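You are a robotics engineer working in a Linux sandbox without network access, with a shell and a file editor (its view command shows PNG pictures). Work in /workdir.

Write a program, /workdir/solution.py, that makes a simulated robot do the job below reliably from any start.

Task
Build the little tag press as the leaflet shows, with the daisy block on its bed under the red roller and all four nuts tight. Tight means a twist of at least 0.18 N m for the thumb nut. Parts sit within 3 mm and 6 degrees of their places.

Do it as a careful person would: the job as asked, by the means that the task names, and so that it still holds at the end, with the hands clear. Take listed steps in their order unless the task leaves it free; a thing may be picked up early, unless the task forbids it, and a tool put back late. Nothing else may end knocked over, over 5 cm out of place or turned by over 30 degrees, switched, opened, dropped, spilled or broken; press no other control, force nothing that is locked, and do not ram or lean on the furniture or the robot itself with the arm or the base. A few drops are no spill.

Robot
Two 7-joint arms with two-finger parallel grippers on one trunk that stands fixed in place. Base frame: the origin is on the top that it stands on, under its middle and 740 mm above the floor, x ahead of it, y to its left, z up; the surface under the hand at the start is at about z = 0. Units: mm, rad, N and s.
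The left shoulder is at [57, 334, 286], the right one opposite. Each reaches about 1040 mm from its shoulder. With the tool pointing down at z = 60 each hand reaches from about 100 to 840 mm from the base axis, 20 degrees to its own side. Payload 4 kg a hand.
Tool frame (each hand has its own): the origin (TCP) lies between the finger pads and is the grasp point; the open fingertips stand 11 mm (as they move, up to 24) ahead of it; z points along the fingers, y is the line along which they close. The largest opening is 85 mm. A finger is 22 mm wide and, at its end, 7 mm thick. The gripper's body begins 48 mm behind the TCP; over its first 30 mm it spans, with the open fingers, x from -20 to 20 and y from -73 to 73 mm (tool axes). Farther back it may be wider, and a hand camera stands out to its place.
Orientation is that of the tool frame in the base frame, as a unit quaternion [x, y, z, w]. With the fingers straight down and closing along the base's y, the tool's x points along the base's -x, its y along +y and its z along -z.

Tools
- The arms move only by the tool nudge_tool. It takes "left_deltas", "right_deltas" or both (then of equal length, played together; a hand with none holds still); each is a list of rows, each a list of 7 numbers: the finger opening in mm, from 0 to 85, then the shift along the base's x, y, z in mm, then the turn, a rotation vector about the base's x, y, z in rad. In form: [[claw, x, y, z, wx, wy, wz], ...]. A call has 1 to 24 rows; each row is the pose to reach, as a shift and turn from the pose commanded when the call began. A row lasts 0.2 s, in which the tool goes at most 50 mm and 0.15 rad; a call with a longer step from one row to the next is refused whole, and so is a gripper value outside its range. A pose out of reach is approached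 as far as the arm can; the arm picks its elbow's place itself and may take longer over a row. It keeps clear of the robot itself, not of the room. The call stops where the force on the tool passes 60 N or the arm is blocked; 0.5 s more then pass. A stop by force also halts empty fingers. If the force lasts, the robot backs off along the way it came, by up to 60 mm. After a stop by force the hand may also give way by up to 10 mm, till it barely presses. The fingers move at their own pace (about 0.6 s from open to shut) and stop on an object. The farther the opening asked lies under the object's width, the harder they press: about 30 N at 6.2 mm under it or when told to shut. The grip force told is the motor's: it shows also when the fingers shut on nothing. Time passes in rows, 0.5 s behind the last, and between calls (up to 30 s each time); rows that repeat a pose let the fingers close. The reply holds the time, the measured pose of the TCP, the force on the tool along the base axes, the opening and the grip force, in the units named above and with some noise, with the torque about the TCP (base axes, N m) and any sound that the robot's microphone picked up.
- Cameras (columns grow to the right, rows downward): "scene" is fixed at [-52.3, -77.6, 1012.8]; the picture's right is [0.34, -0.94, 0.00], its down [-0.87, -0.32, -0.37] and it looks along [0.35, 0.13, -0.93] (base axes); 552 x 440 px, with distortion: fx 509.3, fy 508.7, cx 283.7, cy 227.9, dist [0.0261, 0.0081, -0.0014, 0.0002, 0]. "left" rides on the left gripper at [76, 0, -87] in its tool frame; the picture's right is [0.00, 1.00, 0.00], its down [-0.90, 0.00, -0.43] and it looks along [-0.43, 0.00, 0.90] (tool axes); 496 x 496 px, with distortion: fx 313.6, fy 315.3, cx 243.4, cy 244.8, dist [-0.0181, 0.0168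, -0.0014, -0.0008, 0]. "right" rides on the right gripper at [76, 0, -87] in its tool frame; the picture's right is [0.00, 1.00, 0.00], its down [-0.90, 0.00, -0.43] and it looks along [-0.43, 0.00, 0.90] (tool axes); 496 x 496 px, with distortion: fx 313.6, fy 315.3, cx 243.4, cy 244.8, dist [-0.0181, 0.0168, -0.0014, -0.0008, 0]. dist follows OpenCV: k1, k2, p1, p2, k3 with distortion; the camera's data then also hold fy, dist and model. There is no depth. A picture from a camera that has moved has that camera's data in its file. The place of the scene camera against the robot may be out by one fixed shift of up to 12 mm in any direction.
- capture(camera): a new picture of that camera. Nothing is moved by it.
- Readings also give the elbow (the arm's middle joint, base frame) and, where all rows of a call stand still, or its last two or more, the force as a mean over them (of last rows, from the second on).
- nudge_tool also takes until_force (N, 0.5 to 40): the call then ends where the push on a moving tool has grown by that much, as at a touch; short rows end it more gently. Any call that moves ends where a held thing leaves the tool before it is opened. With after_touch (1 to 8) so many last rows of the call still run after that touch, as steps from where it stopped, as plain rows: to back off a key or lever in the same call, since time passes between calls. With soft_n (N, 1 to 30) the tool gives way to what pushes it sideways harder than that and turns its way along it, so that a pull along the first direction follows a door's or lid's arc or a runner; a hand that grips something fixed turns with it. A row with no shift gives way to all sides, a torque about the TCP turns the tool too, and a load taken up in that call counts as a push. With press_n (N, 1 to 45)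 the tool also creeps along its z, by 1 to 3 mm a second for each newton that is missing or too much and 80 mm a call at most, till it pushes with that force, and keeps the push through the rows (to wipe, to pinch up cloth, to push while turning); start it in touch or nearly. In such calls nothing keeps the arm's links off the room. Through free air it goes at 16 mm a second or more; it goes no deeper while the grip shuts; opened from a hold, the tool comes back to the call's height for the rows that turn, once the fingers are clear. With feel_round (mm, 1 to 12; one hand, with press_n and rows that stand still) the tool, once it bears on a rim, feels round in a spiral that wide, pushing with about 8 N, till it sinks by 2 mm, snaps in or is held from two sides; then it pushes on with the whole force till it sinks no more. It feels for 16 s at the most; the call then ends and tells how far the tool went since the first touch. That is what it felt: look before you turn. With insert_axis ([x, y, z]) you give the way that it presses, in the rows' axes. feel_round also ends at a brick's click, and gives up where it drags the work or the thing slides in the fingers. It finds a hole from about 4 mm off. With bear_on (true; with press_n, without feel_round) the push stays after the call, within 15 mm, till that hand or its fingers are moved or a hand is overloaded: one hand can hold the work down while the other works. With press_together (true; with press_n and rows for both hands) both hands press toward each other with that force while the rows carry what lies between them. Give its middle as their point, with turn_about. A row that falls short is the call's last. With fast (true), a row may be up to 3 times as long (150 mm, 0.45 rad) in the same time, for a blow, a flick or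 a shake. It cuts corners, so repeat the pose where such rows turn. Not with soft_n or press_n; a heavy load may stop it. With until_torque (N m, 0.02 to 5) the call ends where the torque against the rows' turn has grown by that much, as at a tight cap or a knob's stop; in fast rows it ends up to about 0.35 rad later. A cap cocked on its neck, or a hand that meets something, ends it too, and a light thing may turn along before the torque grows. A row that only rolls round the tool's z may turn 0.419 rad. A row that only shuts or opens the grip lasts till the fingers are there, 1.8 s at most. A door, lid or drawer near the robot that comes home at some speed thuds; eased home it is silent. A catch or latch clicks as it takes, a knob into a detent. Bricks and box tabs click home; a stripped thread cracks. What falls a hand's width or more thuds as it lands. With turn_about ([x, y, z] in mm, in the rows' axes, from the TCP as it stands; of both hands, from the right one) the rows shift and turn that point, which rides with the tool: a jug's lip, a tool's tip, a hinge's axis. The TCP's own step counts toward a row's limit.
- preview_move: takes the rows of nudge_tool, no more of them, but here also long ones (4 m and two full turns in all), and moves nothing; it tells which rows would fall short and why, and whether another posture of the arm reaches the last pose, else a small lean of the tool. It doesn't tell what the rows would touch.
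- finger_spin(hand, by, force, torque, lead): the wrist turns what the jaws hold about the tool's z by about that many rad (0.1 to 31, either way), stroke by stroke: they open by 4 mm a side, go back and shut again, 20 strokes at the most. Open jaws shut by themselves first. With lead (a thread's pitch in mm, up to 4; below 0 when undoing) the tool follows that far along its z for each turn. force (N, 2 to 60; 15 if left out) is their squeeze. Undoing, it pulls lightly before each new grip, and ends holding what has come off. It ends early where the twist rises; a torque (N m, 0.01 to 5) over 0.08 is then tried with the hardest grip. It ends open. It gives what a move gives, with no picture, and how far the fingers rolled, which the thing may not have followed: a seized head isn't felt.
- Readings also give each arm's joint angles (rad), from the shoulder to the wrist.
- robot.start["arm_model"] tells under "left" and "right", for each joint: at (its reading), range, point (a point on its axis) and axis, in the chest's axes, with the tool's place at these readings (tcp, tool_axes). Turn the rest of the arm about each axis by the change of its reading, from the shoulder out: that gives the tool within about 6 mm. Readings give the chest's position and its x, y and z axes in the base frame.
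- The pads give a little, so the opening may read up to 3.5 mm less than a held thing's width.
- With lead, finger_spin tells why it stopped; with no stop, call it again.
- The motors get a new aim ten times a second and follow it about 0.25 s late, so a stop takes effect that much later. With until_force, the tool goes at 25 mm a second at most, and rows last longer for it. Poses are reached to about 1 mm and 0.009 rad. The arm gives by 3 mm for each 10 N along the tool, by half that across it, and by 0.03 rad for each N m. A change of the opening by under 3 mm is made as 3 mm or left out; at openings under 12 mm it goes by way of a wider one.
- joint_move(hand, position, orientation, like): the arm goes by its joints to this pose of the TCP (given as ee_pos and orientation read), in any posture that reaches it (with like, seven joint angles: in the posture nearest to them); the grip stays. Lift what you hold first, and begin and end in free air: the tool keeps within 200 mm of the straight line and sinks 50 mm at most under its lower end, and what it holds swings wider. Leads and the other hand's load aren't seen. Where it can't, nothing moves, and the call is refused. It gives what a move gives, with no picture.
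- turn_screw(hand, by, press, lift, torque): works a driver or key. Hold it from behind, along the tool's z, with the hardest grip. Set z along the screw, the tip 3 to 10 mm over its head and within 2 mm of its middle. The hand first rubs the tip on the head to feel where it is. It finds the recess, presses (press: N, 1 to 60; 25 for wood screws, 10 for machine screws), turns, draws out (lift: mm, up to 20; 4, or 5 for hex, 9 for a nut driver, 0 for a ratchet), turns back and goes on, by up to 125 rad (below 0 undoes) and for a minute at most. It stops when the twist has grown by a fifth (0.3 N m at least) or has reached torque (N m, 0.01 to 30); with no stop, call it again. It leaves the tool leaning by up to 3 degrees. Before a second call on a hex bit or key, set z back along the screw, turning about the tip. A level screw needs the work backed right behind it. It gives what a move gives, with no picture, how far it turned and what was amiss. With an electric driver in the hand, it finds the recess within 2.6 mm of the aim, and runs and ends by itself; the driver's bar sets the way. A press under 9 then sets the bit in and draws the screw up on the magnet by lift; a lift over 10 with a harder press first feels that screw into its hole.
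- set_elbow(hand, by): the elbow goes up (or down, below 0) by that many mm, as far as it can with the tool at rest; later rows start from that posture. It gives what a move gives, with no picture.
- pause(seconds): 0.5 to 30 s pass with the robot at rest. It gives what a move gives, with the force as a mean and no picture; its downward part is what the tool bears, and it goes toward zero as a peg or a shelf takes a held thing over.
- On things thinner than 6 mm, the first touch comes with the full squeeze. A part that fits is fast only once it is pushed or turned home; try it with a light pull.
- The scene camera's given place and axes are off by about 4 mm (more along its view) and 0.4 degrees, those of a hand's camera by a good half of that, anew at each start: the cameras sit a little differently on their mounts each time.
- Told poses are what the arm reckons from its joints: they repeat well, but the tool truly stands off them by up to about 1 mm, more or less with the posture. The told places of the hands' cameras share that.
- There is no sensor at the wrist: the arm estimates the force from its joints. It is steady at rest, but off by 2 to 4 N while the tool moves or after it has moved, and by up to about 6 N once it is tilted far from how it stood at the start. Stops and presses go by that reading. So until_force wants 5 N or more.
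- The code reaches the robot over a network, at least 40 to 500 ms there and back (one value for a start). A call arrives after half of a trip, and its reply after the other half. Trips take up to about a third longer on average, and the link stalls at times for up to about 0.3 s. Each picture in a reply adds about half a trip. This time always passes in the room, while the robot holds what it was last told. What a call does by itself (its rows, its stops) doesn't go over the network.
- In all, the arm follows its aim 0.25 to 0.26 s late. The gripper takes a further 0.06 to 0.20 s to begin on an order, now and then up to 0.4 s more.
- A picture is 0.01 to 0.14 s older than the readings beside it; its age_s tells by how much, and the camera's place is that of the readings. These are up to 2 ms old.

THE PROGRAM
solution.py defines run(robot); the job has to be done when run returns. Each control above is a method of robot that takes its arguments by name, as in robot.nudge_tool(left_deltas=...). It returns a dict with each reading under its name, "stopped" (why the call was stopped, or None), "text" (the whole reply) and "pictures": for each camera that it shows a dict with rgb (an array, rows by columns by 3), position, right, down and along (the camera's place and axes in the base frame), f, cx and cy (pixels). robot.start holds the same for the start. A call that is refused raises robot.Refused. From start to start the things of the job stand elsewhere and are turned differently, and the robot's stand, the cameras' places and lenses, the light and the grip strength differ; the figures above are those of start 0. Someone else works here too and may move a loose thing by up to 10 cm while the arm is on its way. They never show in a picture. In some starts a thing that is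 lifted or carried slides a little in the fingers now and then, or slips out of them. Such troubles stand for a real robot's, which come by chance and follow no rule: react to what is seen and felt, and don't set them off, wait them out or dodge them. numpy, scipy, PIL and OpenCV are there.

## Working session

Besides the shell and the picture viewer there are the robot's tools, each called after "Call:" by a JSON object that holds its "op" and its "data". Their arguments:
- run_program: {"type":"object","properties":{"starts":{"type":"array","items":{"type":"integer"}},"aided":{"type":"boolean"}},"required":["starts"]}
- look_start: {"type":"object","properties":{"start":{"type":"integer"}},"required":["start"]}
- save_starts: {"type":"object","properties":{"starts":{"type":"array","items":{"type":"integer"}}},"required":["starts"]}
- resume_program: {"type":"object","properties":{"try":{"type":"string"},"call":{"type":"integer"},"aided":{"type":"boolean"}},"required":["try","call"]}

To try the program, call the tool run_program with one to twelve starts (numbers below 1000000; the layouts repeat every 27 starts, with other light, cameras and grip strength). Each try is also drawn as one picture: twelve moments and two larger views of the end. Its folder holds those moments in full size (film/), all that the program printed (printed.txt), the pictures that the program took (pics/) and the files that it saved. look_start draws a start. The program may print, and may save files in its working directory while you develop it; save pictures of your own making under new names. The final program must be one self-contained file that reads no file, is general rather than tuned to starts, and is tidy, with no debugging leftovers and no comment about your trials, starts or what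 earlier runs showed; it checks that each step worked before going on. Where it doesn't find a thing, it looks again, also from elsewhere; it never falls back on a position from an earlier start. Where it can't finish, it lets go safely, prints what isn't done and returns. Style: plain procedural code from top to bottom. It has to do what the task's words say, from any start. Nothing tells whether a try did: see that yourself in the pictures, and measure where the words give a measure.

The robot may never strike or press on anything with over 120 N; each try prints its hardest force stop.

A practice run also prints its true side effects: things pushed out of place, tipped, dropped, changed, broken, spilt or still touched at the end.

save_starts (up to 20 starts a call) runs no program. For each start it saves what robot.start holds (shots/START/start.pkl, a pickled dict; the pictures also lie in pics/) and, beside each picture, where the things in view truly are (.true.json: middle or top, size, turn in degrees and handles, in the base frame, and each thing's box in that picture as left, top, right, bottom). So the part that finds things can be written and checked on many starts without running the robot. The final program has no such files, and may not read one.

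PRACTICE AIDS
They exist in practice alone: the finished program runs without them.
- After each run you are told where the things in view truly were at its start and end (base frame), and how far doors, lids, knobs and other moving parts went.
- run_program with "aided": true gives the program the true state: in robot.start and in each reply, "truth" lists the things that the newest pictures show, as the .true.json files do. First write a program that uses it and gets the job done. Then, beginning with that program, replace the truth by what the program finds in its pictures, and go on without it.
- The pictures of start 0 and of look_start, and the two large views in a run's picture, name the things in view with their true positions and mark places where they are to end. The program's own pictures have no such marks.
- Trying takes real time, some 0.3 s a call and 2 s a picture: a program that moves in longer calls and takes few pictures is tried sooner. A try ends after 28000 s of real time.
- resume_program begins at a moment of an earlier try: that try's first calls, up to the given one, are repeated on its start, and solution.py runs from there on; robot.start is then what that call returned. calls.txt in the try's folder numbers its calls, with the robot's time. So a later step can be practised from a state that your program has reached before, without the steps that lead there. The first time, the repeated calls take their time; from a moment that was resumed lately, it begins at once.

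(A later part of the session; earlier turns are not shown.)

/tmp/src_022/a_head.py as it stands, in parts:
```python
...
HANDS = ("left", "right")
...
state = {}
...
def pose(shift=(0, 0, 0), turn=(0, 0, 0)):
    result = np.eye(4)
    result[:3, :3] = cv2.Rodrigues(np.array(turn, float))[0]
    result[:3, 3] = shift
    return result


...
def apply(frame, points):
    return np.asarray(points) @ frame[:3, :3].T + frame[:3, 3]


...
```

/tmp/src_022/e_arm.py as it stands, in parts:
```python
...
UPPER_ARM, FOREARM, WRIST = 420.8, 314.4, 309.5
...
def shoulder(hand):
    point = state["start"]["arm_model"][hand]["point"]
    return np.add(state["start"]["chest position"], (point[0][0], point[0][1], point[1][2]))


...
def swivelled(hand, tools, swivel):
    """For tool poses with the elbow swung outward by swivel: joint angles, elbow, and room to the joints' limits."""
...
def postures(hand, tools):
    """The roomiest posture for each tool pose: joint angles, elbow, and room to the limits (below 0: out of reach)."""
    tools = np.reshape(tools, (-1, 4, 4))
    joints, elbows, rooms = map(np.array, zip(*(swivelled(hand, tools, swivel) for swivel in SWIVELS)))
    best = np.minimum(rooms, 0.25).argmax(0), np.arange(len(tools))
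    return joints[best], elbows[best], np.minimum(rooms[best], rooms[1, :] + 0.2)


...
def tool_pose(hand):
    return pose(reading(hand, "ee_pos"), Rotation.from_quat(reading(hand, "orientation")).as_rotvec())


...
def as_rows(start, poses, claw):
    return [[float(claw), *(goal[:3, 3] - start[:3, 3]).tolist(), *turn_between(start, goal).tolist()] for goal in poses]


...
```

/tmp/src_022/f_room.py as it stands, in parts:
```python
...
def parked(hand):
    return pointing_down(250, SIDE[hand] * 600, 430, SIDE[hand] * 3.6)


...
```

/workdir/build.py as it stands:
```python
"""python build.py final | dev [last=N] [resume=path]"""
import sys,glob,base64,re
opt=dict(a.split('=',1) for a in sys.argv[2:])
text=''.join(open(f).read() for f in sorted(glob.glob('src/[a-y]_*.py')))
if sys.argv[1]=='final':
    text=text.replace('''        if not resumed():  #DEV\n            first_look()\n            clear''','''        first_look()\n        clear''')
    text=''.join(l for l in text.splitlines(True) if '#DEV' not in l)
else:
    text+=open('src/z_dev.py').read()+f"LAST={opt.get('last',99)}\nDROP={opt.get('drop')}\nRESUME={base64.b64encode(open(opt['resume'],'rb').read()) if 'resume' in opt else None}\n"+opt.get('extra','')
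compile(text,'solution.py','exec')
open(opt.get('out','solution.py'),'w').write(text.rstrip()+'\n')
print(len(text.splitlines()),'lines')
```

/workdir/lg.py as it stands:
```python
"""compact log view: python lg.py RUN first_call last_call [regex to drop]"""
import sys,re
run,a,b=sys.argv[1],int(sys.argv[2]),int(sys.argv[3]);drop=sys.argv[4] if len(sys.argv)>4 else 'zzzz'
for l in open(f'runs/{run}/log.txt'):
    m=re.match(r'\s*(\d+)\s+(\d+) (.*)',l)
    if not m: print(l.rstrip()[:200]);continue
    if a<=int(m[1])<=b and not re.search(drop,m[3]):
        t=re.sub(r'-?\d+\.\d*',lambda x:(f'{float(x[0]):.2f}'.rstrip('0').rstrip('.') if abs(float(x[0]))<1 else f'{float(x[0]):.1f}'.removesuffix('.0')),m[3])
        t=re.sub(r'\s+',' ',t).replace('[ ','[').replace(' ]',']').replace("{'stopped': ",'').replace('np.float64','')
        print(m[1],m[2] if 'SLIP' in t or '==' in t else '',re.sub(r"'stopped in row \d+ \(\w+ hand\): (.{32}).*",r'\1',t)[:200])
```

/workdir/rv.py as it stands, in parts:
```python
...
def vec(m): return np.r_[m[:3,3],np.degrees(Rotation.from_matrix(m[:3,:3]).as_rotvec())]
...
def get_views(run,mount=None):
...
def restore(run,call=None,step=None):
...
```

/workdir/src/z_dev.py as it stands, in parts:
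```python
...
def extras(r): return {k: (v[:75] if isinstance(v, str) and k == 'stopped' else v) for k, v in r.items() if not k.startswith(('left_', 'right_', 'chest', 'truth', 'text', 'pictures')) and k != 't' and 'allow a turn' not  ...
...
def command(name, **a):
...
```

Call:
{"op": "run_program", "data": {"starts": [9,15,21,24,0,3,18,20,22,16,1,6], "aided": true}}

```text
start 9: the program ran to its end; ended at 1575 s after 865 calls; force stops 0; side effects: none; picture: runs/022_start9/film.png
truly, at the start (base frame, mm): tag press base middle [308.0, -100.0, 69.0], turned 136.0 degrees; side frame middle [240.0, 232.0, 50.0], turned -78.0 degrees; bearing block middle [170.0, 13.0, 25.0], turned -65.0 degrees; pressure block middle [196.0, -148.0, 9.0], turned -140.0 degrees; bridge bar middle [29.0, -149.0, 5.0], turned 171.0 degrees; side frame middle [381.0, -279.0, 50.0], turned -145.0 degrees; bearing block middle [218.0, -218.0, 25.0], turned 88.0 degrees; pressure block middle [259.0, -357.0, 9.0], turned -66.0 degrees; bridge bar middle [349.0, -492.0, 5.0], turned 43.0 degrees; steel roller middle [152.0, 115.0, 21.0], turned -33.0 degrees; rubber roller middle [94.0, 151.0, 22.0], turned -33.0 degrees; press bed middle [531.0, -353.0, 7.0], turned -37.0 degrees; daisy relief block middle [739.0, -84.0, 9.0], turned 87.0 degrees; thumb nut middle [368.0, -403.0, 8.0], turned -143.0 degrees; thumb nut middle [708.0, -336.0, 8.0], turned -83.0 degrees; thumb nut middle [670.0, -422.0, 8.0], turned 174.0 degrees
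truly, at the end (base frame, mm): tag press base middle [308.0, -100.0, 69.0], turned 136.0 degrees; side frame middle [342.0, -64.0, 67.0], turned 136.0 degrees; bearing block middle [342.0, -65.0, 72.0], turned -44.0 degrees; pressure block middle [273.0, -136.0, 107.0], turned -44.0 degrees; bridge bar middle [273.0, -135.0, 122.0], turned -44.0 degrees; side frame middle [272.0, -136.0, 67.0], turned -44.0 degrees; bearing block middle [272.0, -137.0, 72.0], turned -44.0 degrees; pressure block middle [342.0, -65.0, 107.0], turned 136.0 degrees; bridge bar middle [342.0, -64.0, 122.0], turned -44.0 degrees; rubber roller middle [308.0, -100.0, 96.0], turned -44.0 degrees; press bed middle [307.0, -99.0, 59.0], turned 137.0 degrees; daisy relief block middle [306.0, -99.0, 71.0], turned 136.0 degrees; thumb nut middle [323.0, -46.0, 140.0], turned -6.0 degrees; thumb nut middle [292.0, -155.0, 140.0], turned -145.0 degrees; thumb nut middle [253.0, -118.0, 140.0], turned 155.0 degrees; thumb nut middle [362.0, -83.0, 140.0], turned -89.0 degrees
The press is built.

start 15: the program ran to its end; ended at 256 s after 91 calls; force stops 0; side effects: press frame on the floor; picture: runs/022_start15/film.png
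truly, at the start (base frame, mm): tag press base middle [492.0, 186.0, 69.0], turned -178.0 degrees; side frame middle [909.0, 203.0, 50.0], turned 137.0 degrees; bearing block middle [726.0, 310.0, 25.0], turned -120.0 degrees; pressure block middle [591.0, 49.0, 9.0], turned 15.0 degrees; bridge bar middle [464.0, 316.0, 5.0], turned -11.0 degrees; side frame middle [143.0, 394.0, 50.0], turned -84.0 degrees; bearing block middle [235.0, 342.0, 25.0], turned -30.0 degrees; pressure block middle [463.0, 46.0, 9.0], turned 172.0 degrees; bridge bar middle [408.0, 365.0, 5.0], turned 11.0 degrees; steel roller middle [696.0, 185.0, 21.0], turned 152.0 degrees; rubber roller middle [756.0, 153.0, 22.0], turned 152.0 degrees; press bed middle [201.0, 171.0, 7.0], turned -77.0 degrees; daisy relief block middle [27.0, 160.0, 9.0], turned -103.0 degrees; thumb nut middle [134.0, 313.0, 8.0], turned 81.0 degrees; thumb nut middle [73.0, 42.0, 8.0], turned 66.0 degrees; thumb nut middle [290.0, 107.0, 8.0], turned -52.0 degrees
truly, at the end (base frame, mm): tag press base middle [492.0, 186.0, 69.0], turned -178.0 degrees; side frame middle [909.0, 203.0, 50.0], turned 137.0 degrees; bearing block middle [726.0, 310.0, 25.0], turned -120.0 degrees; pressure block middle [591.0, 49.0, 9.0], turned 15.0 degrees; bridge bar middle [464.0, 316.0, 5.0], turned -11.0 degrees; bearing block middle [235.0, 342.0, 25.0], turned -30.0 degrees; pressure block middle [463.0, 46.0, 9.0], turned 172.0 degrees; bridge bar middle [408.0, 365.0, 5.0], turned 11.0 degrees; steel roller middle [696.0, 185.0, 21.0], turned 152.0 degrees; rubber roller middle [756.0, 153.0, 22.0], turned 152.0 degrees; press bed middle [201.0, 171.0, 7.0], turned -77.0 degrees; daisy relief block middle [27.0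, 160.0, 9.0], turned -103.0 degrees; thumb nut middle [134.0, 313.0, 8.0], turned 81.0 degrees; thumb nut middle [73.0, 42.0, 8.0], turned 66.0 degrees; thumb nut middle [290.0, 107.0, 8.0], turned -52.0 degrees; thumb nut middle [325.0, 293.0, 8.0], turned -123.0 degrees
Stopped: a side frame can't be found. Not done: side frame, side frame, steel roller, press bed, daisy block, bearing block, bearing block, rubber roller, pressure block, pressure block, bridge bar, bridge bar, thumb nut, thumb nut, thumb nut, thumb nut

start 21: the program ran to its end; ended at 303 s after 115 calls; force stops 0; side effects: none; picture: runs/022_start21/film.png
truly, at the start (base frame, mm): tag press base middle [263.0, -169.0, 69.0], turned -48.0 degrees; side frame middle [51.0, -97.0, 50.0], turned -163.0 degrees; bearing block middle [302.0, 235.0, 25.0], turned -136.0 degrees; pressure block middle [393.0, -73.0, 9.0], turned 58.0 degrees; bridge bar middle [156.0, -259.0, 5.0], turned -158.0 degrees; side frame middle [615.0, -468.0, 50.0], turned -39.0 degrees; bearing block middle [432.0, -169.0, 25.0], turned -130.0 degrees; pressure block middle [99.0, -136.0, 9.0], turned 50.0 degrees; bridge bar middle [645.0, -189.0, 5.0], turned -165.0 degrees; steel roller middle [145.0, 128.0, 21.0], turned -40.0 degrees; rubber roller middle [94.0, 172.0, 22.0], turned -40.0 degrees; press bed middle [493.0, -327.0, 7.0], turned -26.0 degrees; daisy relief block middle [291.0, -369.0, 9.0], turned 97.0 degrees; thumb nut middle [321.0, -437.0, 8.0], turned 125.0 degrees; thumb nut middle [349.0, -322.0, 8.0], turned -95.0 degrees; thumb nut middle [414.0, -222.0, 8.0], turned 159.0 degrees
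truly, at the end (base frame, mm): tag press base middle [263.0, -169.0, 69.0], turned -48.0 degrees; side frame middle [-127.0, -89.0, 11.0], turned -81.0 degrees; bearing block middle [302.0, 235.0, 25.0], turned -136.0 degrees; pressure block middle [393.0, -73.0, 9.0], turned 58.0 degrees; bridge bar middle [204.0, -308.0, 5.0], turned -159.0 degrees; side frame middle [615.0, -468.0, 50.0], turned -39.0 degrees; bearing block middle [432.0, -169.0, 25.0], turned -130.0 degrees; pressure block middle [99.0, -136.0, 9.0], turned 50.0 degrees; bridge bar middle [645.0, -189.0, 5.0], turned -165.0 degrees; steel roller middle [145.0, 128.0, 21.0], turned -40.0 degrees; rubber roller middle [94.0, 172.0, 22.0], turned -40.0 degrees; press bed middle [493.0, -327.0, 7.0], turned -26.0 degrees; daisy relief block middle [291.0, -369.0, 9.0], turned 97.0 degrees; thumb nut middle [321.0, -437.0, 8.0], turned 125.0 degrees; thumb nut middle [349.0, -322.0, 8.0], turned -95.0 degrees; thumb nut middle [414.0, -222.0, 8.0], turned 159.0 degrees
Stopped: a side frame can't be found. Not done: side frame, side frame, steel roller, press bed, daisy block, bearing block, bearing block, rubber roller, pressure block, pressure block, bridge bar, bridge bar, thumb nut, thumb nut, thumb nut, thumb nut

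start 24: the program ran to its end; ended at 1590 s after 850 calls; force stops 0; side effects: none; picture: runs/022_start24/film.png
truly, at the start (base frame, mm): tag press base middle [277.0, -167.0, 69.0], turned -97.0 degrees; side frame middle [356.0, 275.0, 50.0], turned -114.0 degrees; bearing block middle [212.0, 29.0, 25.0], turned 97.0 degrees; pressure block middle [405.0, -24.0, 9.0], turned -1.0 degrees; bridge bar middle [515.0, 79.0, 5.0], turned -46.0 degrees; side frame middle [551.0, -624.0, 50.0], turned -103.0 degrees; bearing block middle [255.0, -529.0, 25.0], turned -177.0 degrees; pressure block middle [402.0, -119.0, 9.0], turned -102.0 degrees; bridge bar middle [260.0, -383.0, 5.0], turned 77.0 degrees; steel roller middle [320.0, 62.0, 21.0], turned -77.0 degrees; rubber roller middle [304.0, 128.0, 22.0], turned -77.0 degrees; press bed middle [402.0, -599.0, 7.0], turned -11.0 degrees; daisy relief block middle [136.0, -603.0, 9.0], turned -117.0 degrees; thumb nut middle [188.0, -414.0, 8.0], turned 132.0 degrees; thumb nut middle [360.0, -423.0, 8.0], turned 19.0 degrees; thumb nut middle [306.0, -508.0, 8.0], turned -98.0 degrees
truly, at the end (base frame, mm): tag press base middle [277.0, -167.0, 69.0], turned -97.0 degrees; side frame middle [229.0, -161.0, 67.0], turned 83.0 degrees; bearing block middle [229.0, -161.0, 72.0], turned 83.0 degrees; pressure block middle [327.0, -174.0, 107.0], turned -97.0 degrees; bridge bar middle [228.0, -160.0, 122.0], turned -97.0 degrees; side frame middle [328.0, -173.0, 67.0], turned 83.0 degrees; bearing block middle [328.0, -174.0, 72.0], turned -97.0 degrees; pressure block middle [229.0, -161.0, 107.0], turned 83.0 degrees; bridge bar middle [328.0, -174.0, 122.0], turned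 -97.0 degrees; steel roller middle [278.0, -167.0, 37.0], turned 83.0 degrees; rubber roller middle [278.0, -168.0, 96.0], turned 82.0 degrees; press bed middle [277.0, -167.0, 59.0], turned 83.0 degrees; daisy relief block middle [278.0, -167.0, 71.0], turned 82.0 degrees; thumb nut middle [224.0, -188.0, 140.0], turned -112.0 degrees; thumb nut middle [330.0, -147.0, 140.0], turned -145.0 degrees; thumb nut middle [231.0, -134.0, 140.0], turned -50.0 degrees
The press is built.

start 0: the program ran to its end; ended at 2224 s after 1334 calls; force stops 0; side effects: none; picture: runs/022_start0/film.png
truly, at the start (base frame, mm): tag press base middle [347.0, 102.0, 69.0], turned 113.0 degrees; side frame middle [350.0, 307.0, 50.0], turned -23.0 degrees; bearing block middle [198.0, 91.0, 25.0], turned -158.0 degrees; pressure block middle [186.0, 169.0, 9.0], turned -26.0 degrees; bridge bar middle [257.0, 292.0, 5.0], turned 86.0 degrees; side frame middle [133.0, -73.0, 50.0], turned 35.0 degrees; bearing block middle [427.0, -102.0, 25.0], turned -63.0 degrees; pressure block middle [266.0, -298.0, 9.0], turned 25.0 degrees; bridge bar middle [138.0, -207.0, 5.0], turned 72.0 degrees; steel roller middle [273.0, 428.0, 21.0], turned -89.0 degrees; rubber roller middle [272.0, 496.0, 22.0], turned -89.0 degrees; press bed middle [344.0, -180.0, 7.0], turned -83.0 degrees; daisy relief block middle [566.0, -200.0, 9.0], turned 84.0 degrees; thumb nut middle [240.0, -84.0, 8.0], turned 52.0 degrees; thumb nut middle [146.0, -2.0, 8.0], turned -93.0 degrees; thumb nut middle [151.0, -298.0, 8.0], turned -28.0 degrees
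truly, at the end (base frame, mm): tag press base middle [347.0, 102.0, 69.0], turned 113.0 degrees; side frame middle [393.0, 122.0, 67.0], turned 112.0 degrees; bearing block middle [301.0, 84.0, 72.0], turned 113.0 degrees; pressure block middle [301.0, 84.0, 107.0], turned -67.0 degrees; bridge bar middle [302.0, 83.0, 122.0], turned -67.0 degrees; side frame middle [301.0, 83.0, 67.0], turned 113.0 degrees; bearing block middle [393.0, 122.0, 72.0], turned -67.0 degrees; pressure block middle [394.0, 122.0, 107.0], turned -68.0 degrees; bridge bar middle [394.0, 122.0, 122.0], turned -67.0 degrees; rubber roller middle [349.0, 103.0, 96.0], turned -68.0 degrees; press bed middle [347.0, 102.0, 59.0], turned -67.0 degrees; daisy relief block middle [348.0, 101.0, 71.0], turned -67.0 degrees; thumb nut middle [291.0, 107.0, 140.0], turned -42.0 degrees; thumb nut middle [404.0, 96.0, 140.0], turned -84.0 degrees; thumb nut middle [383.0, 146.0, 140.0], turned 25.0 degrees; thumb nut middle [312.0, 58.0, 140.0], turned -175.0 degrees
The press is built.

start 3: the program ran to its end; ended at 1376 s after 804 calls; force stops 0; side effects: none; picture: runs/022_start3/film.png
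truly, at the start (base frame, mm): tag press base middle [302.0, 19.0, 69.0], turned -86.0 degrees; side frame middle [439.0, 342.0, 50.0], turned 173.0 degrees; bearing block middle [361.0, 195.0, 25.0], turned -18.0 degrees; pressure block middle [258.0, 240.0, 9.0], turned -166.0 degrees; bridge bar middle [166.0, 100.0, 5.0], turned 142.0 degrees; side frame middle [615.0, -259.0, 50.0], turned -172.0 degrees; bearing block middle [264.0, -172.0, 25.0], turned 58.0 degrees; pressure block middle [187.0, -216.0, 9.0], turned -147.0 degrees; bridge bar middle [427.0, 50.0, 5.0], turned -109.0 degrees; steel roller middle [207.0, 342.0, 21.0], turned -125.0 degrees; rubber roller middle [247.0, 397.0, 22.0], turned -125.0 degrees; press bed middle [370.0, -374.0, 7.0], turned -83.0 degrees; daisy relief block middle [170.0, -425.0, 9.0], turned 71.0 degrees; thumb nut middle [130.0, -36.0, 8.0], turned -145.0 degrees; thumb nut middle [551.0, -328.0, 8.0], turned -152.0 degrees; thumb nut middle [352.0, -206.0, 8.0], turned -130.0 degrees
truly, at the end (base frame, mm): tag press base middle [302.0, 19.0, 69.0], turned -86.0 degrees; side frame middle [353.0, 22.0, 67.0], turned -85.0 degrees; bearing block middle [253.0, 15.0, 72.0], turned -86.0 degrees; pressure block middle [353.0, 22.0, 107.0], turned -85.0 degrees; bridge bar middle [353.0, 22.0, 122.0], turned 94.0 degrees; side frame middle [253.0, 15.0, 67.0], turned 94.0 degrees; bearing block middle [353.0, 22.0, 72.0], turned 95.0 degrees; pressure block middle [253.0, 15.0, 107.0], turned 94.0 degrees; bridge bar middle [253.0, 15.0, 122.0], turned -86.0 degrees; steel roller middle [304.0, 19.0, 37.0], turned -87.0 degrees; rubber roller middle [302.0, 18.0, 96.0], turned -86.0 degrees; press bed middle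 [303.0, 18.0, 59.0], turned 94.0 degrees; daisy relief block middle [303.0, 18.0, 71.0], turned 94.0 degrees; thumb nut middle [255.0, -12.0, 140.0], turned -35.0 degrees; thumb nut middle [251.0, 42.0, 140.0], turned -55.0 degrees; thumb nut middle [350.0, 49.0, 140.0], turned -34.0 degrees
The press is built.

start 18: the program ran to its end; ended at 904 s after 487 calls; force stops 0; side effects: none; picture: runs/022_start18/film.png
truly, at the start (base frame, mm): tag press base middle [299.0, -22.0, 69.0], turned 26.0 degrees; side frame middle [492.0, 321.0, 50.0], turned -142.0 degrees; bearing block middle [367.0, 136.0, 25.0], turned 93.0 degrees; pressure block middle [156.0, 140.0, 9.0], turned 135.0 degrees; bridge bar middle [265.0, 198.0, 5.0], turned 107.0 degrees; side frame middle [192.0, -452.0, 50.0], turned 70.0 degrees; bearing block middle [196.0, -252.0, 25.0], turned -179.0 degrees; pressure block middle [288.0, -429.0, 9.0], turned -36.0 degrees; bridge bar middle [117.0, -120.0, 5.0], turned -113.0 degrees; steel roller middle [330.0, 314.0, 21.0], turned -102.0 degrees; rubber roller middle [344.0, 380.0, 22.0], turned -102.0 degrees; press bed middle [393.0, -286.0, 7.0], turned -83.0 degrees; daisy relief block middle [530.0, -279.0, 9.0], turned -80.0 degrees; thumb nut middle [466.0, -372.0, 8.0], turned 13.0 degrees; thumb nut middle [381.0, -423.0, 8.0], turned 160.0 degrees; thumb nut middle [96.0, -195.0, 8.0], turned 132.0 degrees
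truly, at the end (base frame, mm): tag press base middle [299.0, -22.0, 69.0], turned 26.0 degrees; side frame middle [321.0, -67.0, 67.0], turned 27.0 degrees; bearing block middle [450.0, -260.0, 25.0], turned 60.0 degrees; pressure block middle [156.0, 140.0, 9.0], turned 135.0 degrees; bridge bar middle [265.0, 198.0, 5.0], turned 107.0 degrees; side frame middle [277.0, 23.0, 67.0], turned -153.0 degrees; bearing block middle [321.0, -67.0, 72.0], turned -153.0 degrees; pressure block middle [288.0, -429.0, 9.0], turned -36.0 degrees; bridge bar middle [117.0, -120.0, 5.0], turned -113.0 degrees; steel roller middle [299.0, -21.0, 37.0], turned -154.0 degrees; rubber roller middle [344.0, 380.0, 22.0], turned -102.0 degrees; press bed middle [299.0, -22.0, 59.0], turned -154.0 degrees; daisy relief block middle [299.0, -22.0, 71.0], turned -154.0 degrees; thumb nut middle [466.0, -372.0, 8.0], turned 13.0 degrees; thumb nut middle [381.0, -423.0, 8.0], turned 160.0 degrees; thumb nut middle [96.0, -195.0, 8.0], turned 132.0 degrees
Stopped: one arm can't make way for the other. Not done: bearing block, rubber roller, pressure block, pressure block, bridge bar, bridge bar, thumb nut, thumb nut, thumb nut, thumb nut

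start 20: the program ran to its end; ended at 1132 s after 688 calls; force stops 0; side effects: none; picture: runs/022_start20/film.png
truly, at the start (base frame, mm): tag press base middle [353.0, 64.0, 69.0], turned -105.0 degrees; side frame middle [520.0, 298.0, 50.0], turned 83.0 degrees; bearing block middle [177.0, 67.0, 25.0], turned -24.0 degrees; pressure block middle [213.0, -39.0, 9.0], turned -164.0 degrees; bridge bar middle [183.0, 139.0, 5.0], turned -6.0 degrees; side frame middle [294.0, -178.0, 50.0], turned -3.0 degrees; bearing block middle [249.0, -233.0, 25.0], turned 140.0 degrees; pressure block middle [103.0, -78.0, 9.0], turned 20.0 degrees; steel roller middle [286.0, 316.0, 21.0], turned -107.0 degrees; rubber roller middle [306.0, 381.0, 22.0], turned -107.0 degrees; press bed middle [382.0, -360.0, 7.0], turned -85.0 degrees; daisy relief block middle [499.0, -370.0, 9.0], turned -100.0 degrees; thumb nut middle [167.0, 18.0, 8.0], turned -85.0 degrees; thumb nut middle [415.0, -129.0, 8.0], turned 38.0 degrees; thumb nut middle [289.0, -458.0, 8.0], turned -171.0 degrees; thumb nut middle [306.0, -406.0, 8.0], turned -27.0 degrees
truly, at the end (base frame, mm): tag press base middle [353.0, 64.0, 69.0], turned -105.0 degrees; side frame middle [306.0, 76.0, 67.0], turned 75.0 degrees; bearing block middle [402.0, 51.0, 72.0], turned -104.0 degrees; pressure block middle [402.0, 52.0, 107.0], turned -104.0 degrees; bridge bar middle [305.0, 76.0, 122.0], turned -105.0 degrees; side frame middle [402.0, 51.0, 67.0], turned 76.0 degrees; bearing block middle [306.0, 77.0, 72.0], turned 76.0 degrees; pressure block middle [306.0, 76.0, 107.0], turned 76.0 degrees; bridge bar middle [402.0, 51.0, 122.0], turned 75.0 degrees; steel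 roller middle [355.0, 64.0, 37.0], turned -104.0 degrees; rubber roller middle [355.0, 63.0, 96.0], turned 75.0 degrees; press bed middle [353.0, 64.0, 59.0], turned -105.0 degrees; daisy relief block middle [353.0, 64.0, 71.0], turned -105.0 degrees; thumb nut middle [395.0, 25.0, 140.0], turned -4.0 degrees; thumb nut middle [312.0, 103.0, 140.0], turned 113.0 degrees; thumb nut middle [409.0, 77.0, 140.0], turned -91.0 degrees
The press is built.

start 22: the program ran to its end; ended at 2485 s after 1246 calls; force stops 0; side effects: none; picture: runs/022_start22/film.png
truly, at the start (base frame, mm): tag press base middle [510.0, 373.0, 69.0], turned -103.0 degrees; side frame middle [684.0, 199.0, 50.0], turned 2.0 degrees; bearing block middle [687.0, 367.0, 25.0], turned 0.0 degrees; pressure block middle [352.0, 248.0, 9.0], turned 125.0 degrees; bridge bar middle [657.0, 301.0, 5.0], turned -108.0 degrees; side frame middle [184.0, 56.0, 50.0], turned 10.0 degrees; bearing block middle [357.0, 308.0, 25.0], turned 12.0 degrees; pressure block middle [521.0, 196.0, 9.0], turned -62.0 degrees; bridge bar middle [340.0, 184.0, 5.0], turned 160.0 degrees; steel roller middle [802.0, 397.0, 21.0], turned 147.0 degrees; rubber roller middle [859.0, 360.0, 22.0], turned 147.0 degrees; press bed middle [100.0, 535.0, 7.0], turned -62.0 degrees; daisy relief block middle [221.0, 164.0, 9.0], turned -51.0 degrees; thumb nut middle [384.0, 442.0, 8.0], turned -24.0 degrees; thumb nut middle [331.0, 407.0, 8.0], turned -48.0 degrees; thumb nut middle [234.0, 253.0, 8.0], turned -79.0 degrees
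truly, at the end (base frame, mm): tag press base middle [510.0, 373.0, 69.0], turned -103.0 degrees; side frame middle [559.0, 361.0, 67.0], turned 77.0 degrees; bearing block middle [559.0, 361.0, 72.0], turned 77.0 degrees; pressure block middle [462.0, 384.0, 107.0], turned 77.0 degrees; bridge bar middle [559.0, 361.0, 122.0], turned -103.0 degrees; side frame middle [462.0, 384.0, 67.0], turned -103.0 degrees; bearing block middle [462.0, 384.0, 72.0], turned 77.0 degrees; pressure block middle [559.0, 361.0, 107.0], turned -103.0 degrees; bridge bar middle [462.0, 384.0, 122.0], turned 77.0 degrees; steel roller middle [511.0, 373.0, 37.0], turned 77.0 degrees; rubber roller middle [512.0, 373.0, 96.0], turned 77.0 degrees; press bed middle [510.0, 372.0, 59.0], turned -103.0 degrees; daisy relief block middle [511.0, 372.0, 71.0], turned -103.0 degrees; thumb nut middle [468.0, 411.0, 140.0], turned 51.0 degrees; thumb nut middle [553.0, 336.0, 140.0], turned 29.0 degrees; thumb nut middle [565.0, 388.0, 140.0], turned 87.0 degrees
The press is built.

start 16: the program ran to its end; ended at 1175 s after 570 calls; force stops 0; side effects: none; picture: runs/022_start16/film.png
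truly, at the start (base frame, mm): tag press base middle [299.0, 87.0, 69.0], turned -161.0 degrees; side frame middle [424.0, 398.0, 50.0], turned -2.0 degrees; bearing block middle [391.0, 273.0, 25.0], turned 170.0 degrees; pressure block middle [343.0, 237.0, 9.0], turned 105.0 degrees; bridge bar middle [521.0, 361.0, 5.0], turned -170.0 degrees; side frame middle [591.0, -221.0, 50.0], turned -160.0 degrees; bearing block middle [507.0, -347.0, 25.0], turned -1.0 degrees; pressure block middle [336.0, -407.0, 9.0], turned 172.0 degrees; bridge bar middle [179.0, -390.0, 5.0], turned 141.0 degrees; steel roller middle [277.0, 350.0, 21.0], turned -89.0 degrees; rubber roller middle [276.0, 418.0, 22.0], turned -89.0 degrees; press bed middle [311.0, -271.0, 7.0], turned 59.0 degrees; daisy relief block middle [449.0, -211.0, 9.0], turned 168.0 degrees; thumb nut middle [106.0, -210.0, 8.0], turned -33.0 degrees; thumb nut middle [354.0, -462.0, 8.0], turned -87.0 degrees; thumb nut middle [365.0, -45.0, 8.0], turned -96.0 degrees
truly, at the end (base frame, mm): tag press base middle [299.0, 87.0, 69.0], turned -161.0 degrees; side frame middle [282.0, 134.0, 67.0], turned -161.0 degrees; bearing block middle [315.0, 40.0, 72.0], turned 19.0 degrees; pressure block middle [315.0, 39.0, 107.0], turned 19.0 degrees; bridge bar middle [314.0, 39.0, 122.0], turned -161.0 degrees; side frame middle [315.0, 40.0, 67.0], turned 19.0 degrees; bearing block middle [283.0, 135.0, 72.0], turned 19.0 degrees; pressure block middle [282.0, 134.0, 107.0], turned -161.0 degrees; bridge bar middle [283.0, 135.0, 122.0], turned 19.0 degrees; steel roller middle [299.0, 87.0, 37.0], turned 19.0 degrees; rubber roller middle [299.0, 87.0, 96.0], turned -161.0 degrees; press bed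 middle [299.0, 87.0, 59.0], turned 19.0 degrees; daisy relief block middle [300.0, 88.0, 71.0], turned 19.0 degrees; thumb nut middle [340.0, 48.0, 140.0], turned 78.0 degrees; thumb nut middle [257.0, 126.0, 140.0], turned -68.0 degrees; thumb nut middle [308.0, 143.0, 140.0], turned -78.0 degrees
The press is built.

start 1: the program ran to its end; ended at 1488 s after 880 calls; force stops 0; side effects: none; picture: runs/022_start1/film.png
truly, at the start (base frame, mm): tag press base middle [505.0, 305.0, 69.0], turned 180.0 degrees; side frame middle [701.0, 421.0, 50.0], turned 54.0 degrees; bearing block middle [451.0, 171.0, 25.0], turned 32.0 degrees; pressure block middle [660.0, 267.0, 9.0], turned -127.0 degrees; bridge bar middle [608.0, 460.0, 5.0], turned 19.0 degrees; side frame middle [101.0, 477.0, 50.0], turned -86.0 degrees; bearing block middle [369.0, 172.0, 25.0], turned 9.0 degrees; pressure block middle [479.0, 456.0, 9.0], turned -69.0 degrees; bridge bar middle [340.0, 317.0, 5.0], turned -132.0 degrees; steel roller middle [850.0, 269.0, 21.0], turned -152.0 degrees; rubber roller middle [910.0, 301.0, 22.0], turned -152.0 degrees; press bed middle [115.0, 204.0, 7.0], turned 176.0 degrees; daisy relief block middle [239.0, 141.0, 9.0], turned -82.0 degrees; thumb nut middle [361.0, 423.0, 8.0], turned -97.0 degrees; thumb nut middle [268.0, 260.0, 8.0], turned -99.0 degrees; thumb nut middle [20.0, 98.0, 8.0], turned -105.0 degrees
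truly, at the end (base frame, mm): tag press base middle [505.0, 305.0, 69.0], turned 180.0 degrees; side frame middle [505.0, 255.0, 67.0], turned 0.0 degrees; bearing block middle [506.0, 355.0, 72.0], turned 180.0 degrees; pressure block middle [506.0, 355.0, 107.0], turned 180.0 degrees; bridge bar middle [505.0, 255.0, 122.0], turned 180.0 degrees; side frame middle [506.0, 355.0, 67.0], turned 180.0 degrees; bearing block middle [506.0, 255.0, 72.0], turned 180.0 degrees; pressure block middle [506.0, 255.0, 107.0], turned 180.0 degrees; bridge bar middle [506.0, 355.0, 122.0], turned -180.0 degrees; steel roller middle [506.0, 305.0, 37.0], turned 180.0 degrees; rubber roller middle [506.0, 307.0, 96.0], turned 0.0 degrees; press bed middle [506.0, 305.0, 59.0], turned 0.0 degrees; daisy relief block middle [505.0, 304.0, 71.0], turned -180.0 degrees; thumb nut middle [532.0, 355.0, 140.0], turned 123.0 degrees; thumb nut middle [478.0, 355.0, 140.0], turned -167.0 degrees; thumb nut middle [532.0, 255.0, 140.0], turned 9.0 degrees
The press is built.

start 6: the program ran to its end; ended at 1576 s after 788 calls; force stops 0; side effects: none; picture: runs/022_start6/film.png
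truly, at the start (base frame, mm): tag press base middle [234.0, -223.0, 69.0], turned -24.0 degrees; side frame middle [-4.0, 118.0, 50.0], turned -10.0 degrees; bearing block middle [374.0, -63.0, 25.0], turned -26.0 degrees; pressure block middle [120.0, 189.0, 9.0], turned -28.0 degrees; bridge bar middle [123.0, -85.0, 5.0], turned 98.0 degrees; side frame middle [544.0, -453.0, 50.0], turned 60.0 degrees; bearing block middle [648.0, -229.0, 25.0], turned -76.0 degrees; pressure block middle [354.0, -8.0, 9.0], turned 2.0 degrees; bridge bar middle [450.0, -335.0, 5.0], turned 134.0 degrees; steel roller middle [189.0, 7.0, 21.0], turned -44.0 degrees; rubber roller middle [140.0, 54.0, 22.0], turned -44.0 degrees; press bed middle [557.0, -211.0, 7.0], turned 55.0 degrees; daisy relief block middle [361.0, -135.0, 9.0], turned -153.0 degrees; thumb nut middle [688.0, -196.0, 8.0], turned -178.0 degrees; thumb nut middle [710.0, -427.0, 8.0], turned -111.0 degrees; thumb nut middle [435.0, -388.0, 8.0], turned -20.0 degrees
truly, at the end (base frame, mm): tag press base middle [234.0, -223.0, 69.0], turned -24.0 degrees; side frame middle [214.0, -269.0, 67.0], turned 155.0 degrees; bearing block middle [257.0, -177.0, 72.0], turned -25.0 degrees; pressure block middle [214.0, -268.0, 107.0], turned 155.0 degrees; bridge bar middle [256.0, -178.0, 122.0], turned 155.0 degrees; side frame middle [256.0, -177.0, 67.0], turned -25.0 degrees; bearing block middle [214.0, -268.0, 72.0], turned 155.0 degrees; pressure block middle [257.0, -177.0, 107.0], turned 156.0 degrees; bridge bar middle [213.0, -268.0, 122.0], turned -24.0 degrees; steel roller middle [236.0, -223.0, 37.0], turned 155.0 degrees; rubber roller middle [235.0, -223.0, 96.0], turned 155.0 degrees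; press bed middle [235.0, -223.0, 59.0], turned 155.0 degrees; daisy relief block middle [235.0, -223.0, 71.0], turned 155.0 degrees; thumb nut middle [280.0, -189.0, 140.0], turned -88.0 degrees; thumb nut middle [231.0, -167.0, 140.0], turned -142.0 degrees; thumb nut middle [238.0, -280.0, 140.0], turned 78.0 degrees
The press is built.
```

```bash
cd /workdir; python lg.py 022_start15 24 100 'way|elbow|found|mount' | head -40; echo; python lg.py 022_start21 40 120 'way|elbow|found|mount' | tail -32; echo; python lg.py 022_start18 440 500 | tail -42
```

```text
25  press [-1.6 1.8 -0.11 0 -0 3.2] 0.84
25  ######## step 1 frame cpu 21
25 102 == plan frame left 41.9 [143.5 394.4 -0 0 0 97.1] [0 -3.3 51.3 -100.8 100.8 41.8] [550 420 0 0 0 180]
28  confirm frame [0.02 0.88 -0.02 -0 -0 -0.73] 0.78 0.87
29  at grip [0.26 -0.31 0.01 0.05 -0.03 -0.08] [1.3 0.6 -0.6]
30  gripped 73.9 35.3
31  gauge frame [-0.25 -0.09 0.02 -0.23 -0.02 -0.24] 0.71 [-0.63 0.02 1.4 0.35 1 0.09] 0.82
33  load frame [0.14 0 0 -0.04 0.06 -0] 0.82 [-0.27 0.02 0.29 0.07 0.61 0.03] 0.8 
34   heard thud
34 125 SLIPPED [377.1 459.8 133] the held thing left the tool; th
35   SOUND thud, thud
38   TRUTH frame (396, 1283, -729) 34 [74, 28, 100]
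41  hunt frame 300 [] [[497.1, 591.8, 24]]
53  hunt frame 420 [] []
74  hunt frame 0 [] []
88  hunt frame 330 [] []
91  end

50  identify bar 68 [(218, 0.97, [205, -308, 0, 0, 0, -159]), (218, 0.97, [205, -308, 0, 0, 0, -159]), (217, 0.97, [205, -308, 0, 0, 0, -159])]
50  ######## step 1 frame cpu 31
50 146 == plan frame left 0 [52.9 -95.7 -0 0 0 16.1] [0 0 89.7 127.3 -127.3 0] False
52  confirm frame [-1.6 -1.3 -0.02 0 -0 0.63] 0.85 0.89
53  at grip [0.26 0.26 0.02 0.12 -0.23 -0.24] [0.2 -2.3 1.4]
54  gripped 74 23.4
55  gauge frame [-0.69 -0.13 0.02 0.24 0.19 -0.37] 0.85 [-0.56 -0.01 0.75 -0.05 0.4 0.1] 0.86
57  load frame [-0.02 0 -0 0 -0.02 0.03] 0.85 [0.05 0 -0.07 0 -0.03 -0.01] 0.85 
59  TEST DROP [171.5 143.5 137.2 -1.1 30.9 -112.2]
60   SOUND thud
60 166 SLIPPED [42.7 -135.3 137.4] None, 'heard': 'thud'}
64   TRUTH frame (-127, -89, 11) -81 [74, 28, 100]
67  hunt frame 300 [] [[-89.3, -87.3, 24]]
82  hunt frame 420 [] [[-101.3, -87.3, 20]]
104  hunt frame 0 [] []
114  hunt frame 330 [(0.09, [-67, -92, 16, -0, 0, 59]), (0.08, [-23, -54, 53, 102, 41, -102])] []
115  end

447 837 == plan bearing left 50.7 [393.5 91.4 11 -90 -3 3] [0 -17.2 40 -94.2 94.2 49] [450 -260 0 -0 -0 -120]
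447  way right 48 430
450  way left 23 430
454  confirm bearing [-0.76 0 -0.16 -0 0.27 0] 0.97 0.96
455  at grip [0.52 0.19 0.85 -0.06 0.08 -0.03] [-0.3 0.4 -0.3]
456  gripped 30 39.7
457  gauge bearing [-0.6 0.03 -0 0.05 -0 -0.25] 0.84 [-0.01 0.01 0.01 0.02 0 -0.02] 0.86
459  load bearing [0.02 0.03 0 0.04 -0.01 -0.03] 0.87 [-0.12 0 0.12 -0.02 0.18 -0.04] 0.88 
459  way left 30 140
465  elbow up 77.2 [0 0 0] [-0.21 0.05 -0.04 -0.01 0.05 -0.03] 1
466  load bearing [0.02 -0.04 0 0 -0.03 0.08] 0.83 [-1.1 -0.1 1.3 -0.01 2.2 0.23] 0.93 
468  set down [0.68 0.49 0.06 0.2 -0.14 -0.12]
470  move ends None, 'left hand out of reach, approached as far as the arm can': "row 1 (row 1: the arm would meet the robot's body; short by 5 mm and 0 rad)"} [-0.34 0.19 16.2 -0.08 -0.11 -0.08]
471  move ends None, 'left hand out of reach, approached as far as the arm can': "row 1 (row 1: the arm would meet the robot's body; short by 17 mm and 0 rad)"} [0.46 -0.01 52 -0.17 0.2 0.34]
471 889 == plan bearing right 1.6 [450 -260 0 -0 -0 -120] [0 0 59.5 0 180 0] False
472  elbow up 96.2 [6.1 1.1 7.9] [-0.16 -0.04 0.05 0.1 -0.03 -0.05] 1.4
472  way left 63 430
473  move ends None, 'left hand out of reach, approached as far as the arm can': "row 1 (row 1: the arm would meet the robot's body; short by 22 mm and 0 rad)"} [-288.5 -301.2 225.3 -7.5 -18.4 -43.1]
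474  elbow up 87.6 [2 -0.2 2.2] [-0.03 -0.09 0.04 0 -0 0] 1
474  way left 61 430
475  move ends None, 'left hand out of reach, approached as far as the arm can': "row 1 (row 1: the arm would meet the robot's body; short by 20 mm and 0 rad)"} [-314.9 -285.6 214.7 -8 -18.8 -44.2]
476  elbow up 74.2 [0 0 0] [0.29 -0.28 0.11 -0 -0 -0] 0.9
476  way left 61 430
477  move ends None, 'left hand out of reach, approached as far as the arm can': "row 1 (row 1: the arm would meet the robot's body; short by 39 mm and 0 rad)"} [-330.9 -259.9 209.8 -7.8 -18.8 -44]
478  elbow up 74.1 [0 0 0] [-0 -0 -0 0 -0 0] 0.9
478  by the joints
478  way left 39 410
479  move ends None, 'left hand out of reach, approached as far as the arm can': "row 1 (row 1: the arm would meet the robot's body; short by 39 mm and 0 rad)"} [16.3 -27.8 47.2 -2.9 -6.6 -46]
480  elbow up 74.1 [0 0 0] [-0 -0 -0 0 -0 0] 0.8
480  way left 60 430
481  move ends None, 'left hand out of reach, approached as far as the arm can': "row 1 (row 1: the arm would meet the robot's body; short by 39 mm and 0 rad)"} [-330.1 -260 210.3 -7.8 -18.7 -44]
482  elbow up 74.1 [0 0 0] [-0 -0 -0 0 -0 0] 0.9
482  way left 60 430
483  move ends None, 'left hand out of reach, approached as far as the arm can': "row 1 (row 1: the arm would meet the robot's body; short by 39 mm and 0 rad)"} [-330.1 -260 210.3 -7.8 -18.7 -44]
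484  elbow up 74.1 [0 0 0] [-0 -0 -0 0 -0 0] 0.9
484  way left 60 430
485  move ends None, 'left hand out of reach, approached as far as the arm can': "row 1 (row 1: the arm would meet the robot's body; short by 39 mm and 0 rad)"} [-330.1 -260 210.3 -7.8 -18.7 -44]
486  elbow up 74.1 [0 0 0] [-0 -0 -0 0 -0 0] 0.8
486  by the joints
486  way left 39 410
487  move ends None, 'left hand out of reach, approached as far as the arm can': "row 1 (row 1: the arm would meet the robot's body; short by 39 mm and 0 rad)"} [16.3 -27.8 47.2 -2.9 -6.6 -46]
487  end
```

```bash
cd /workdir; export OMP_NUM_THREADS=1 OPENBLAS_NUM_THREADS=1; ls runs/022_start18 | head -30; sed -n '458,474p' runs/022_start18/calls.txt | cut -c1-330; python - <<'E'
from rv import *
run='022_start18';V=get_views(run);restore(run,466)
v=V[466];T=v['tool'];print(vec(T),T[:3,:3].round(2));print('wrist',apply(T,(0,0,-WRIST)),shoulder('left'))
for s in (-0.9,-0.6,-0.3,0,0.3,0.6,0.9):
    j,e,r=swivelled('left',T[None],s);print(s,j[0].round(2),e[0].round(),r.round(2))
print(postures('right',parked('right')))
E
```

```text
calls.txt
film
film.png
log.txt
pics
printed.txt
solution.py
state1_26.bin
state2_83.bin
state3_126.bin
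state4_230.bin
state5_252.bin
state6_278.bin
state7_347.bin
views.pkl
458 870.0 s nudge_tool
459 870.0 s capture
460 872.7 s nudge_tool
461 874.9 s nudge_tool
462 877.1 s nudge_tool
463 879.3 s nudge_tool
464 881.2 s nudge_tool
465 882.2 s set_elbow
466 882.3 s capture
467 883.8 s nudge_tool
468 885.5 s nudge_tool
469 886.5 s nudge_tool
470 887.3 s nudge_tool
471 888.6 s nudge_tool
472 890.0 s set_elbow
473 891.0 s nudge_tool
474 892.0 s set_elbow
[ 434.6        -251.1          60.3          32.70311813  121.30750145  -16.79630794] [[-0.49  0.5   0.71]
 [ 0.29  0.87 -0.41]
 [-0.82  0.   -0.57]]
wrist [ 214.20350898 -124.38877417  236.8216757 ] [ 60.  329.9 286. ]
-0.9 [ 1.8   1.25  0.97  1.74 -2.86  0.21 -1.41] [-32. -58. 420.] [0.19]
-0.6 [ 1.66  1.1   0.68  1.74  2.48  0.27 -0.29] [ 26. -44. 475.] [0.57]
-0.3 [1.47 1.01 0.35 1.74 2.17 0.46 0.2 ] [ 96. -24. 510.] [0.8]
0 [1.24 0.97 0.   1.74 2.11 0.68 0.46] [172.   0. 522.] [0.8]
0.3 [ 1.02  1.01 -0.35  1.74  2.13  0.9   0.65] [247.  27. 510.] [0.8]
0.6 [ 0.82  1.1  -0.68  1.74  2.19  1.12  0.81] [315.  54. 475.] [0.8]
0.9 [ 0.68  1.25 -0.97  1.74  2.28  1.32  0.98] [369.  78. 420.] [0.72]
(array([[-2.16968703,  0.17589971, -1.45908614,  1.4240556 ,  0.1761805 ,  1.69578165,  0.27611857]]), array([[  18.48858836, -390.92173071,  700.30684254]]), array([0.34625835]))
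```

View /workdir/runs/022_start18/film.png

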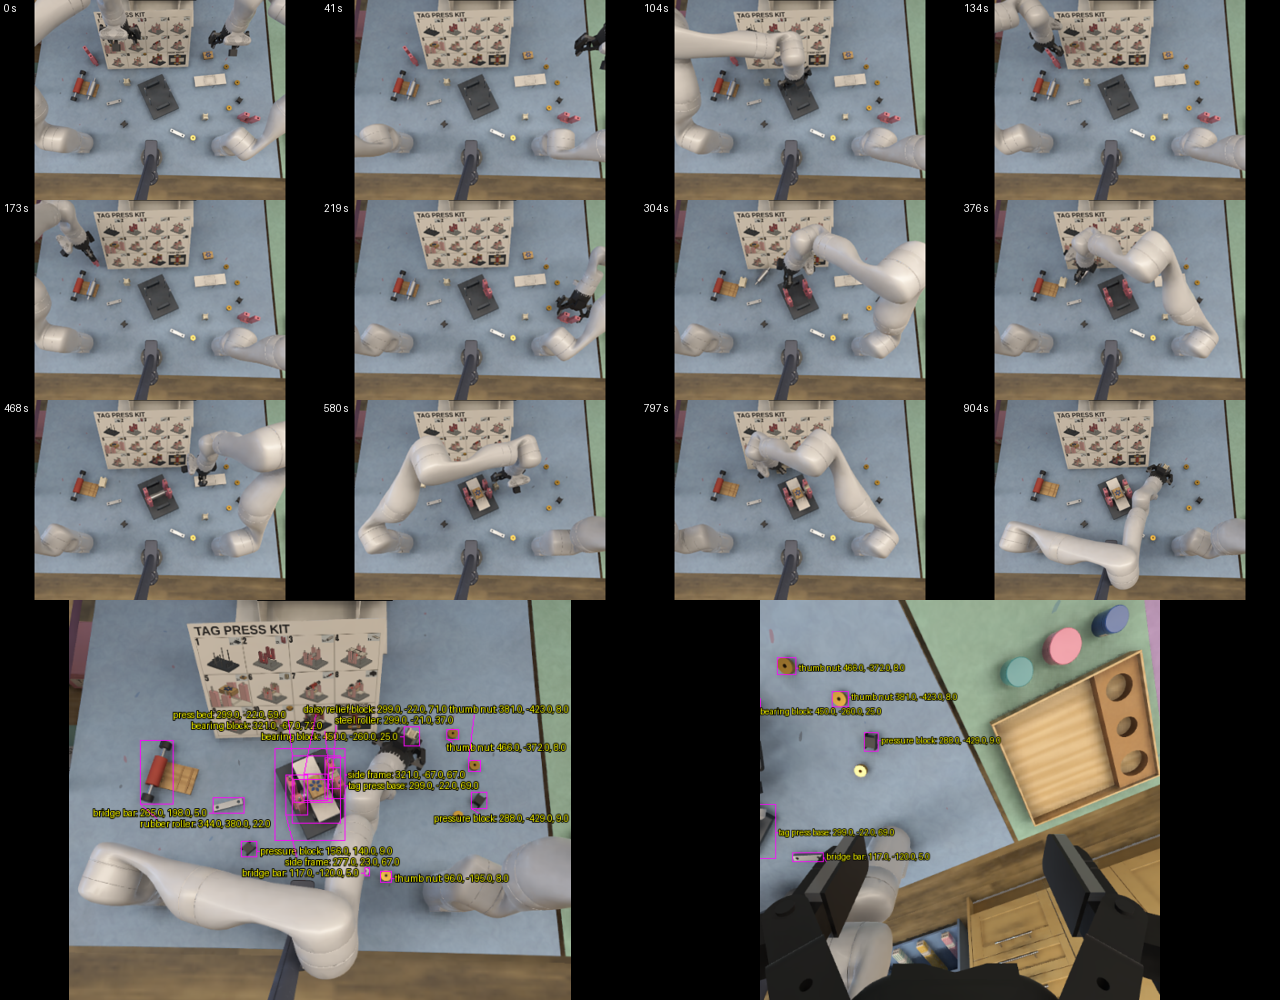

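```bash
cd /workdir; export OMP_NUM_THREADS=1 OPENBLAS_NUM_THREADS=1; cat > /tmp/x.py <<'E'
def _run(robot):
    state.update(robot=robot, start=robot.start, reply=robot.start, hand="left", load=None, claw={h:50. for h in HANDS})
    r=command('pause',seconds=0.5)
    print(r['left_joint angles'],r['left_elbow'],r['left_ee_pos'],robot.start.get('arm_model',{}).get('left',{}).get('range'))
    T=tool_pose('left')
    for name,g in [(f'{n}{a}',f(a)) for a in (-1,1) for n,f in (('x',lambda a:pose((20*a,0,0))@T),('y',lambda a:pose((0,20*a,0))@T),('z',lambda a:pose((0,0,20*a))@T),('roll',lambda a:T@pose(turn=(0,0,.12*a))),('pitch',lambda a:T@pose(turn=(0,.12*a,0))),('yaw',lambda a:T@pose(turn=(.12*a,0,0))))]:
        r=robot.preview_move(left_deltas=as_rows(T,[g],50));print(name,r['text'][:170].replace('\n',' '))
    for by in (30,-20,100):
        r=command('set_elbow',hand='left',by=by);print(by,r['left_joint angles'],r['left_elbow'],extras(r))
E
python build.py dev "extra=$(cat /tmp/x.py)"
```

```text
2260 lines
```

Call:
{"op": "resume_program", "data": {"try": "022_start18", "call": 471}}

```text
start 18: the program ran to its end; ended at 895 s after 16 calls; force stops 0; side effects: none; picture: runs/023_start18/film.png
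truly, at the start (base frame, mm): tag press base middle [299.0, -22.0, 69.0], turned 26.0 degrees; side frame middle [492.0, 321.0, 50.0], turned -142.0 degrees; bearing block middle [367.0, 136.0, 25.0], turned 93.0 degrees; pressure block middle [156.0, 140.0, 9.0], turned 135.0 degrees; bridge bar middle [265.0, 198.0, 5.0], turned 107.0 degrees; side frame middle [192.0, -452.0, 50.0], turned 70.0 degrees; bearing block middle [196.0, -252.0, 25.0], turned -179.0 degrees; pressure block middle [288.0, -429.0, 9.0], turned -36.0 degrees; bridge bar middle [117.0, -120.0, 5.0], turned -113.0 degrees; steel roller middle [330.0, 314.0, 21.0], turned -102.0 degrees; rubber roller middle [344.0, 380.0, 22.0], turned -102.0 degrees; press bed middle [393.0, -286.0, 7.0], turned -83.0 degrees; daisy relief block middle [530.0, -279.0, 9.0], turned -80.0 degrees; thumb nut middle [466.0, -372.0, 8.0], turned 13.0 degrees; thumb nut middle [381.0, -423.0, 8.0], turned 160.0 degrees; thumb nut middle [96.0, -195.0, 8.0], turned 132.0 degrees
truly, at the end (base frame, mm): tag press base middle [299.0, -22.0, 69.0], turned 26.0 degrees; side frame middle [321.0, -67.0, 67.0], turned 27.0 degrees; bearing block middle [450.0, -260.0, 25.0], turned 60.0 degrees; pressure block middle [156.0, 140.0, 9.0], turned 135.0 degrees; bridge bar middle [265.0, 198.0, 5.0], turned 107.0 degrees; side frame middle [277.0, 23.0, 67.0], turned -153.0 degrees; bearing block middle [321.0, -67.0, 72.0], turned -153.0 degrees; pressure block middle [288.0, -429.0, 9.0], turned -36.0 degrees; bridge bar middle [117.0, -120.0, 5.0], turned -113.0 degrees; steel roller middle [299.0, -21.0, 37.0], turned -154.0 degrees; rubber roller middle [344.0, 380.0, 22.0], turned -102.0 degrees; press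 bed middle [299.0, -22.0, 59.0], turned -154.0 degrees; daisy relief block middle [299.0, -22.0, 71.0], turned -154.0 degrees; thumb nut middle [466.0, -372.0, 8.0], turned 13.0 degrees; thumb nut middle [381.0, -423.0, 8.0], turned 160.0 degrees; thumb nut middle [96.0, -195.0, 8.0], turned 132.0 degrees
[1.831, 1.286, 1.0, 1.752, -2.77, 0.237, -1.546] [-36.0, -64.1, 399.0] [433.5, -250.1, 39.9] [[-3.05433, 3.05433], [-2.19911, 2.19911], [-3.05433, 3.05433], [0.03491, 2.53073], [-3.05433, 3.05433], [-2.04204, 2.04204], [-3.05433, 3.05433]]
x-1 left hand would fall short: row 1 (row 1: the arm would meet the robot's body; short by 20.0 mm and 0.0 rad; another posture of the arm reaches the last pose)
y-1 every row is in reach
z-1 every row is in reach
roll-1 every row is in reach
pitch-1 left hand would fall short: row 1 (row 1: the arm would meet the robot's body; short by 0.0 mm and 0.122 rad; another posture of the arm reaches the last pose)
yaw-1 left hand would fall short: row 1 (row 1: the arm would meet the robot's body; short by 0.0 mm and 0.105 rad; another posture of the arm reaches the last pose)
x1 every row is in reach
y1 every row is in reach
z1 every row is in reach
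roll1 every row is in reach
pitch1 every row is in reach
yaw1 every row is in reach
30 [1.808, 1.257, 0.949, 1.751, -2.948, 0.223, -1.335] [-27.1, -62.0, 411.0] {'stopped': None}
-20 [1.833, 1.288, 1.004, 1.752, -2.759, 0.239, -1.559] [-36.8, -64.1, 397.9] {'stopped': None}
100 [1.803, 1.25, 0.937, 1.751, -2.988, 0.222, -1.286] [-25.0, -61.9, 414.1] {'stopped': None, 'left hand out of reach, approached as far as the arm can': 'row 1'}
```

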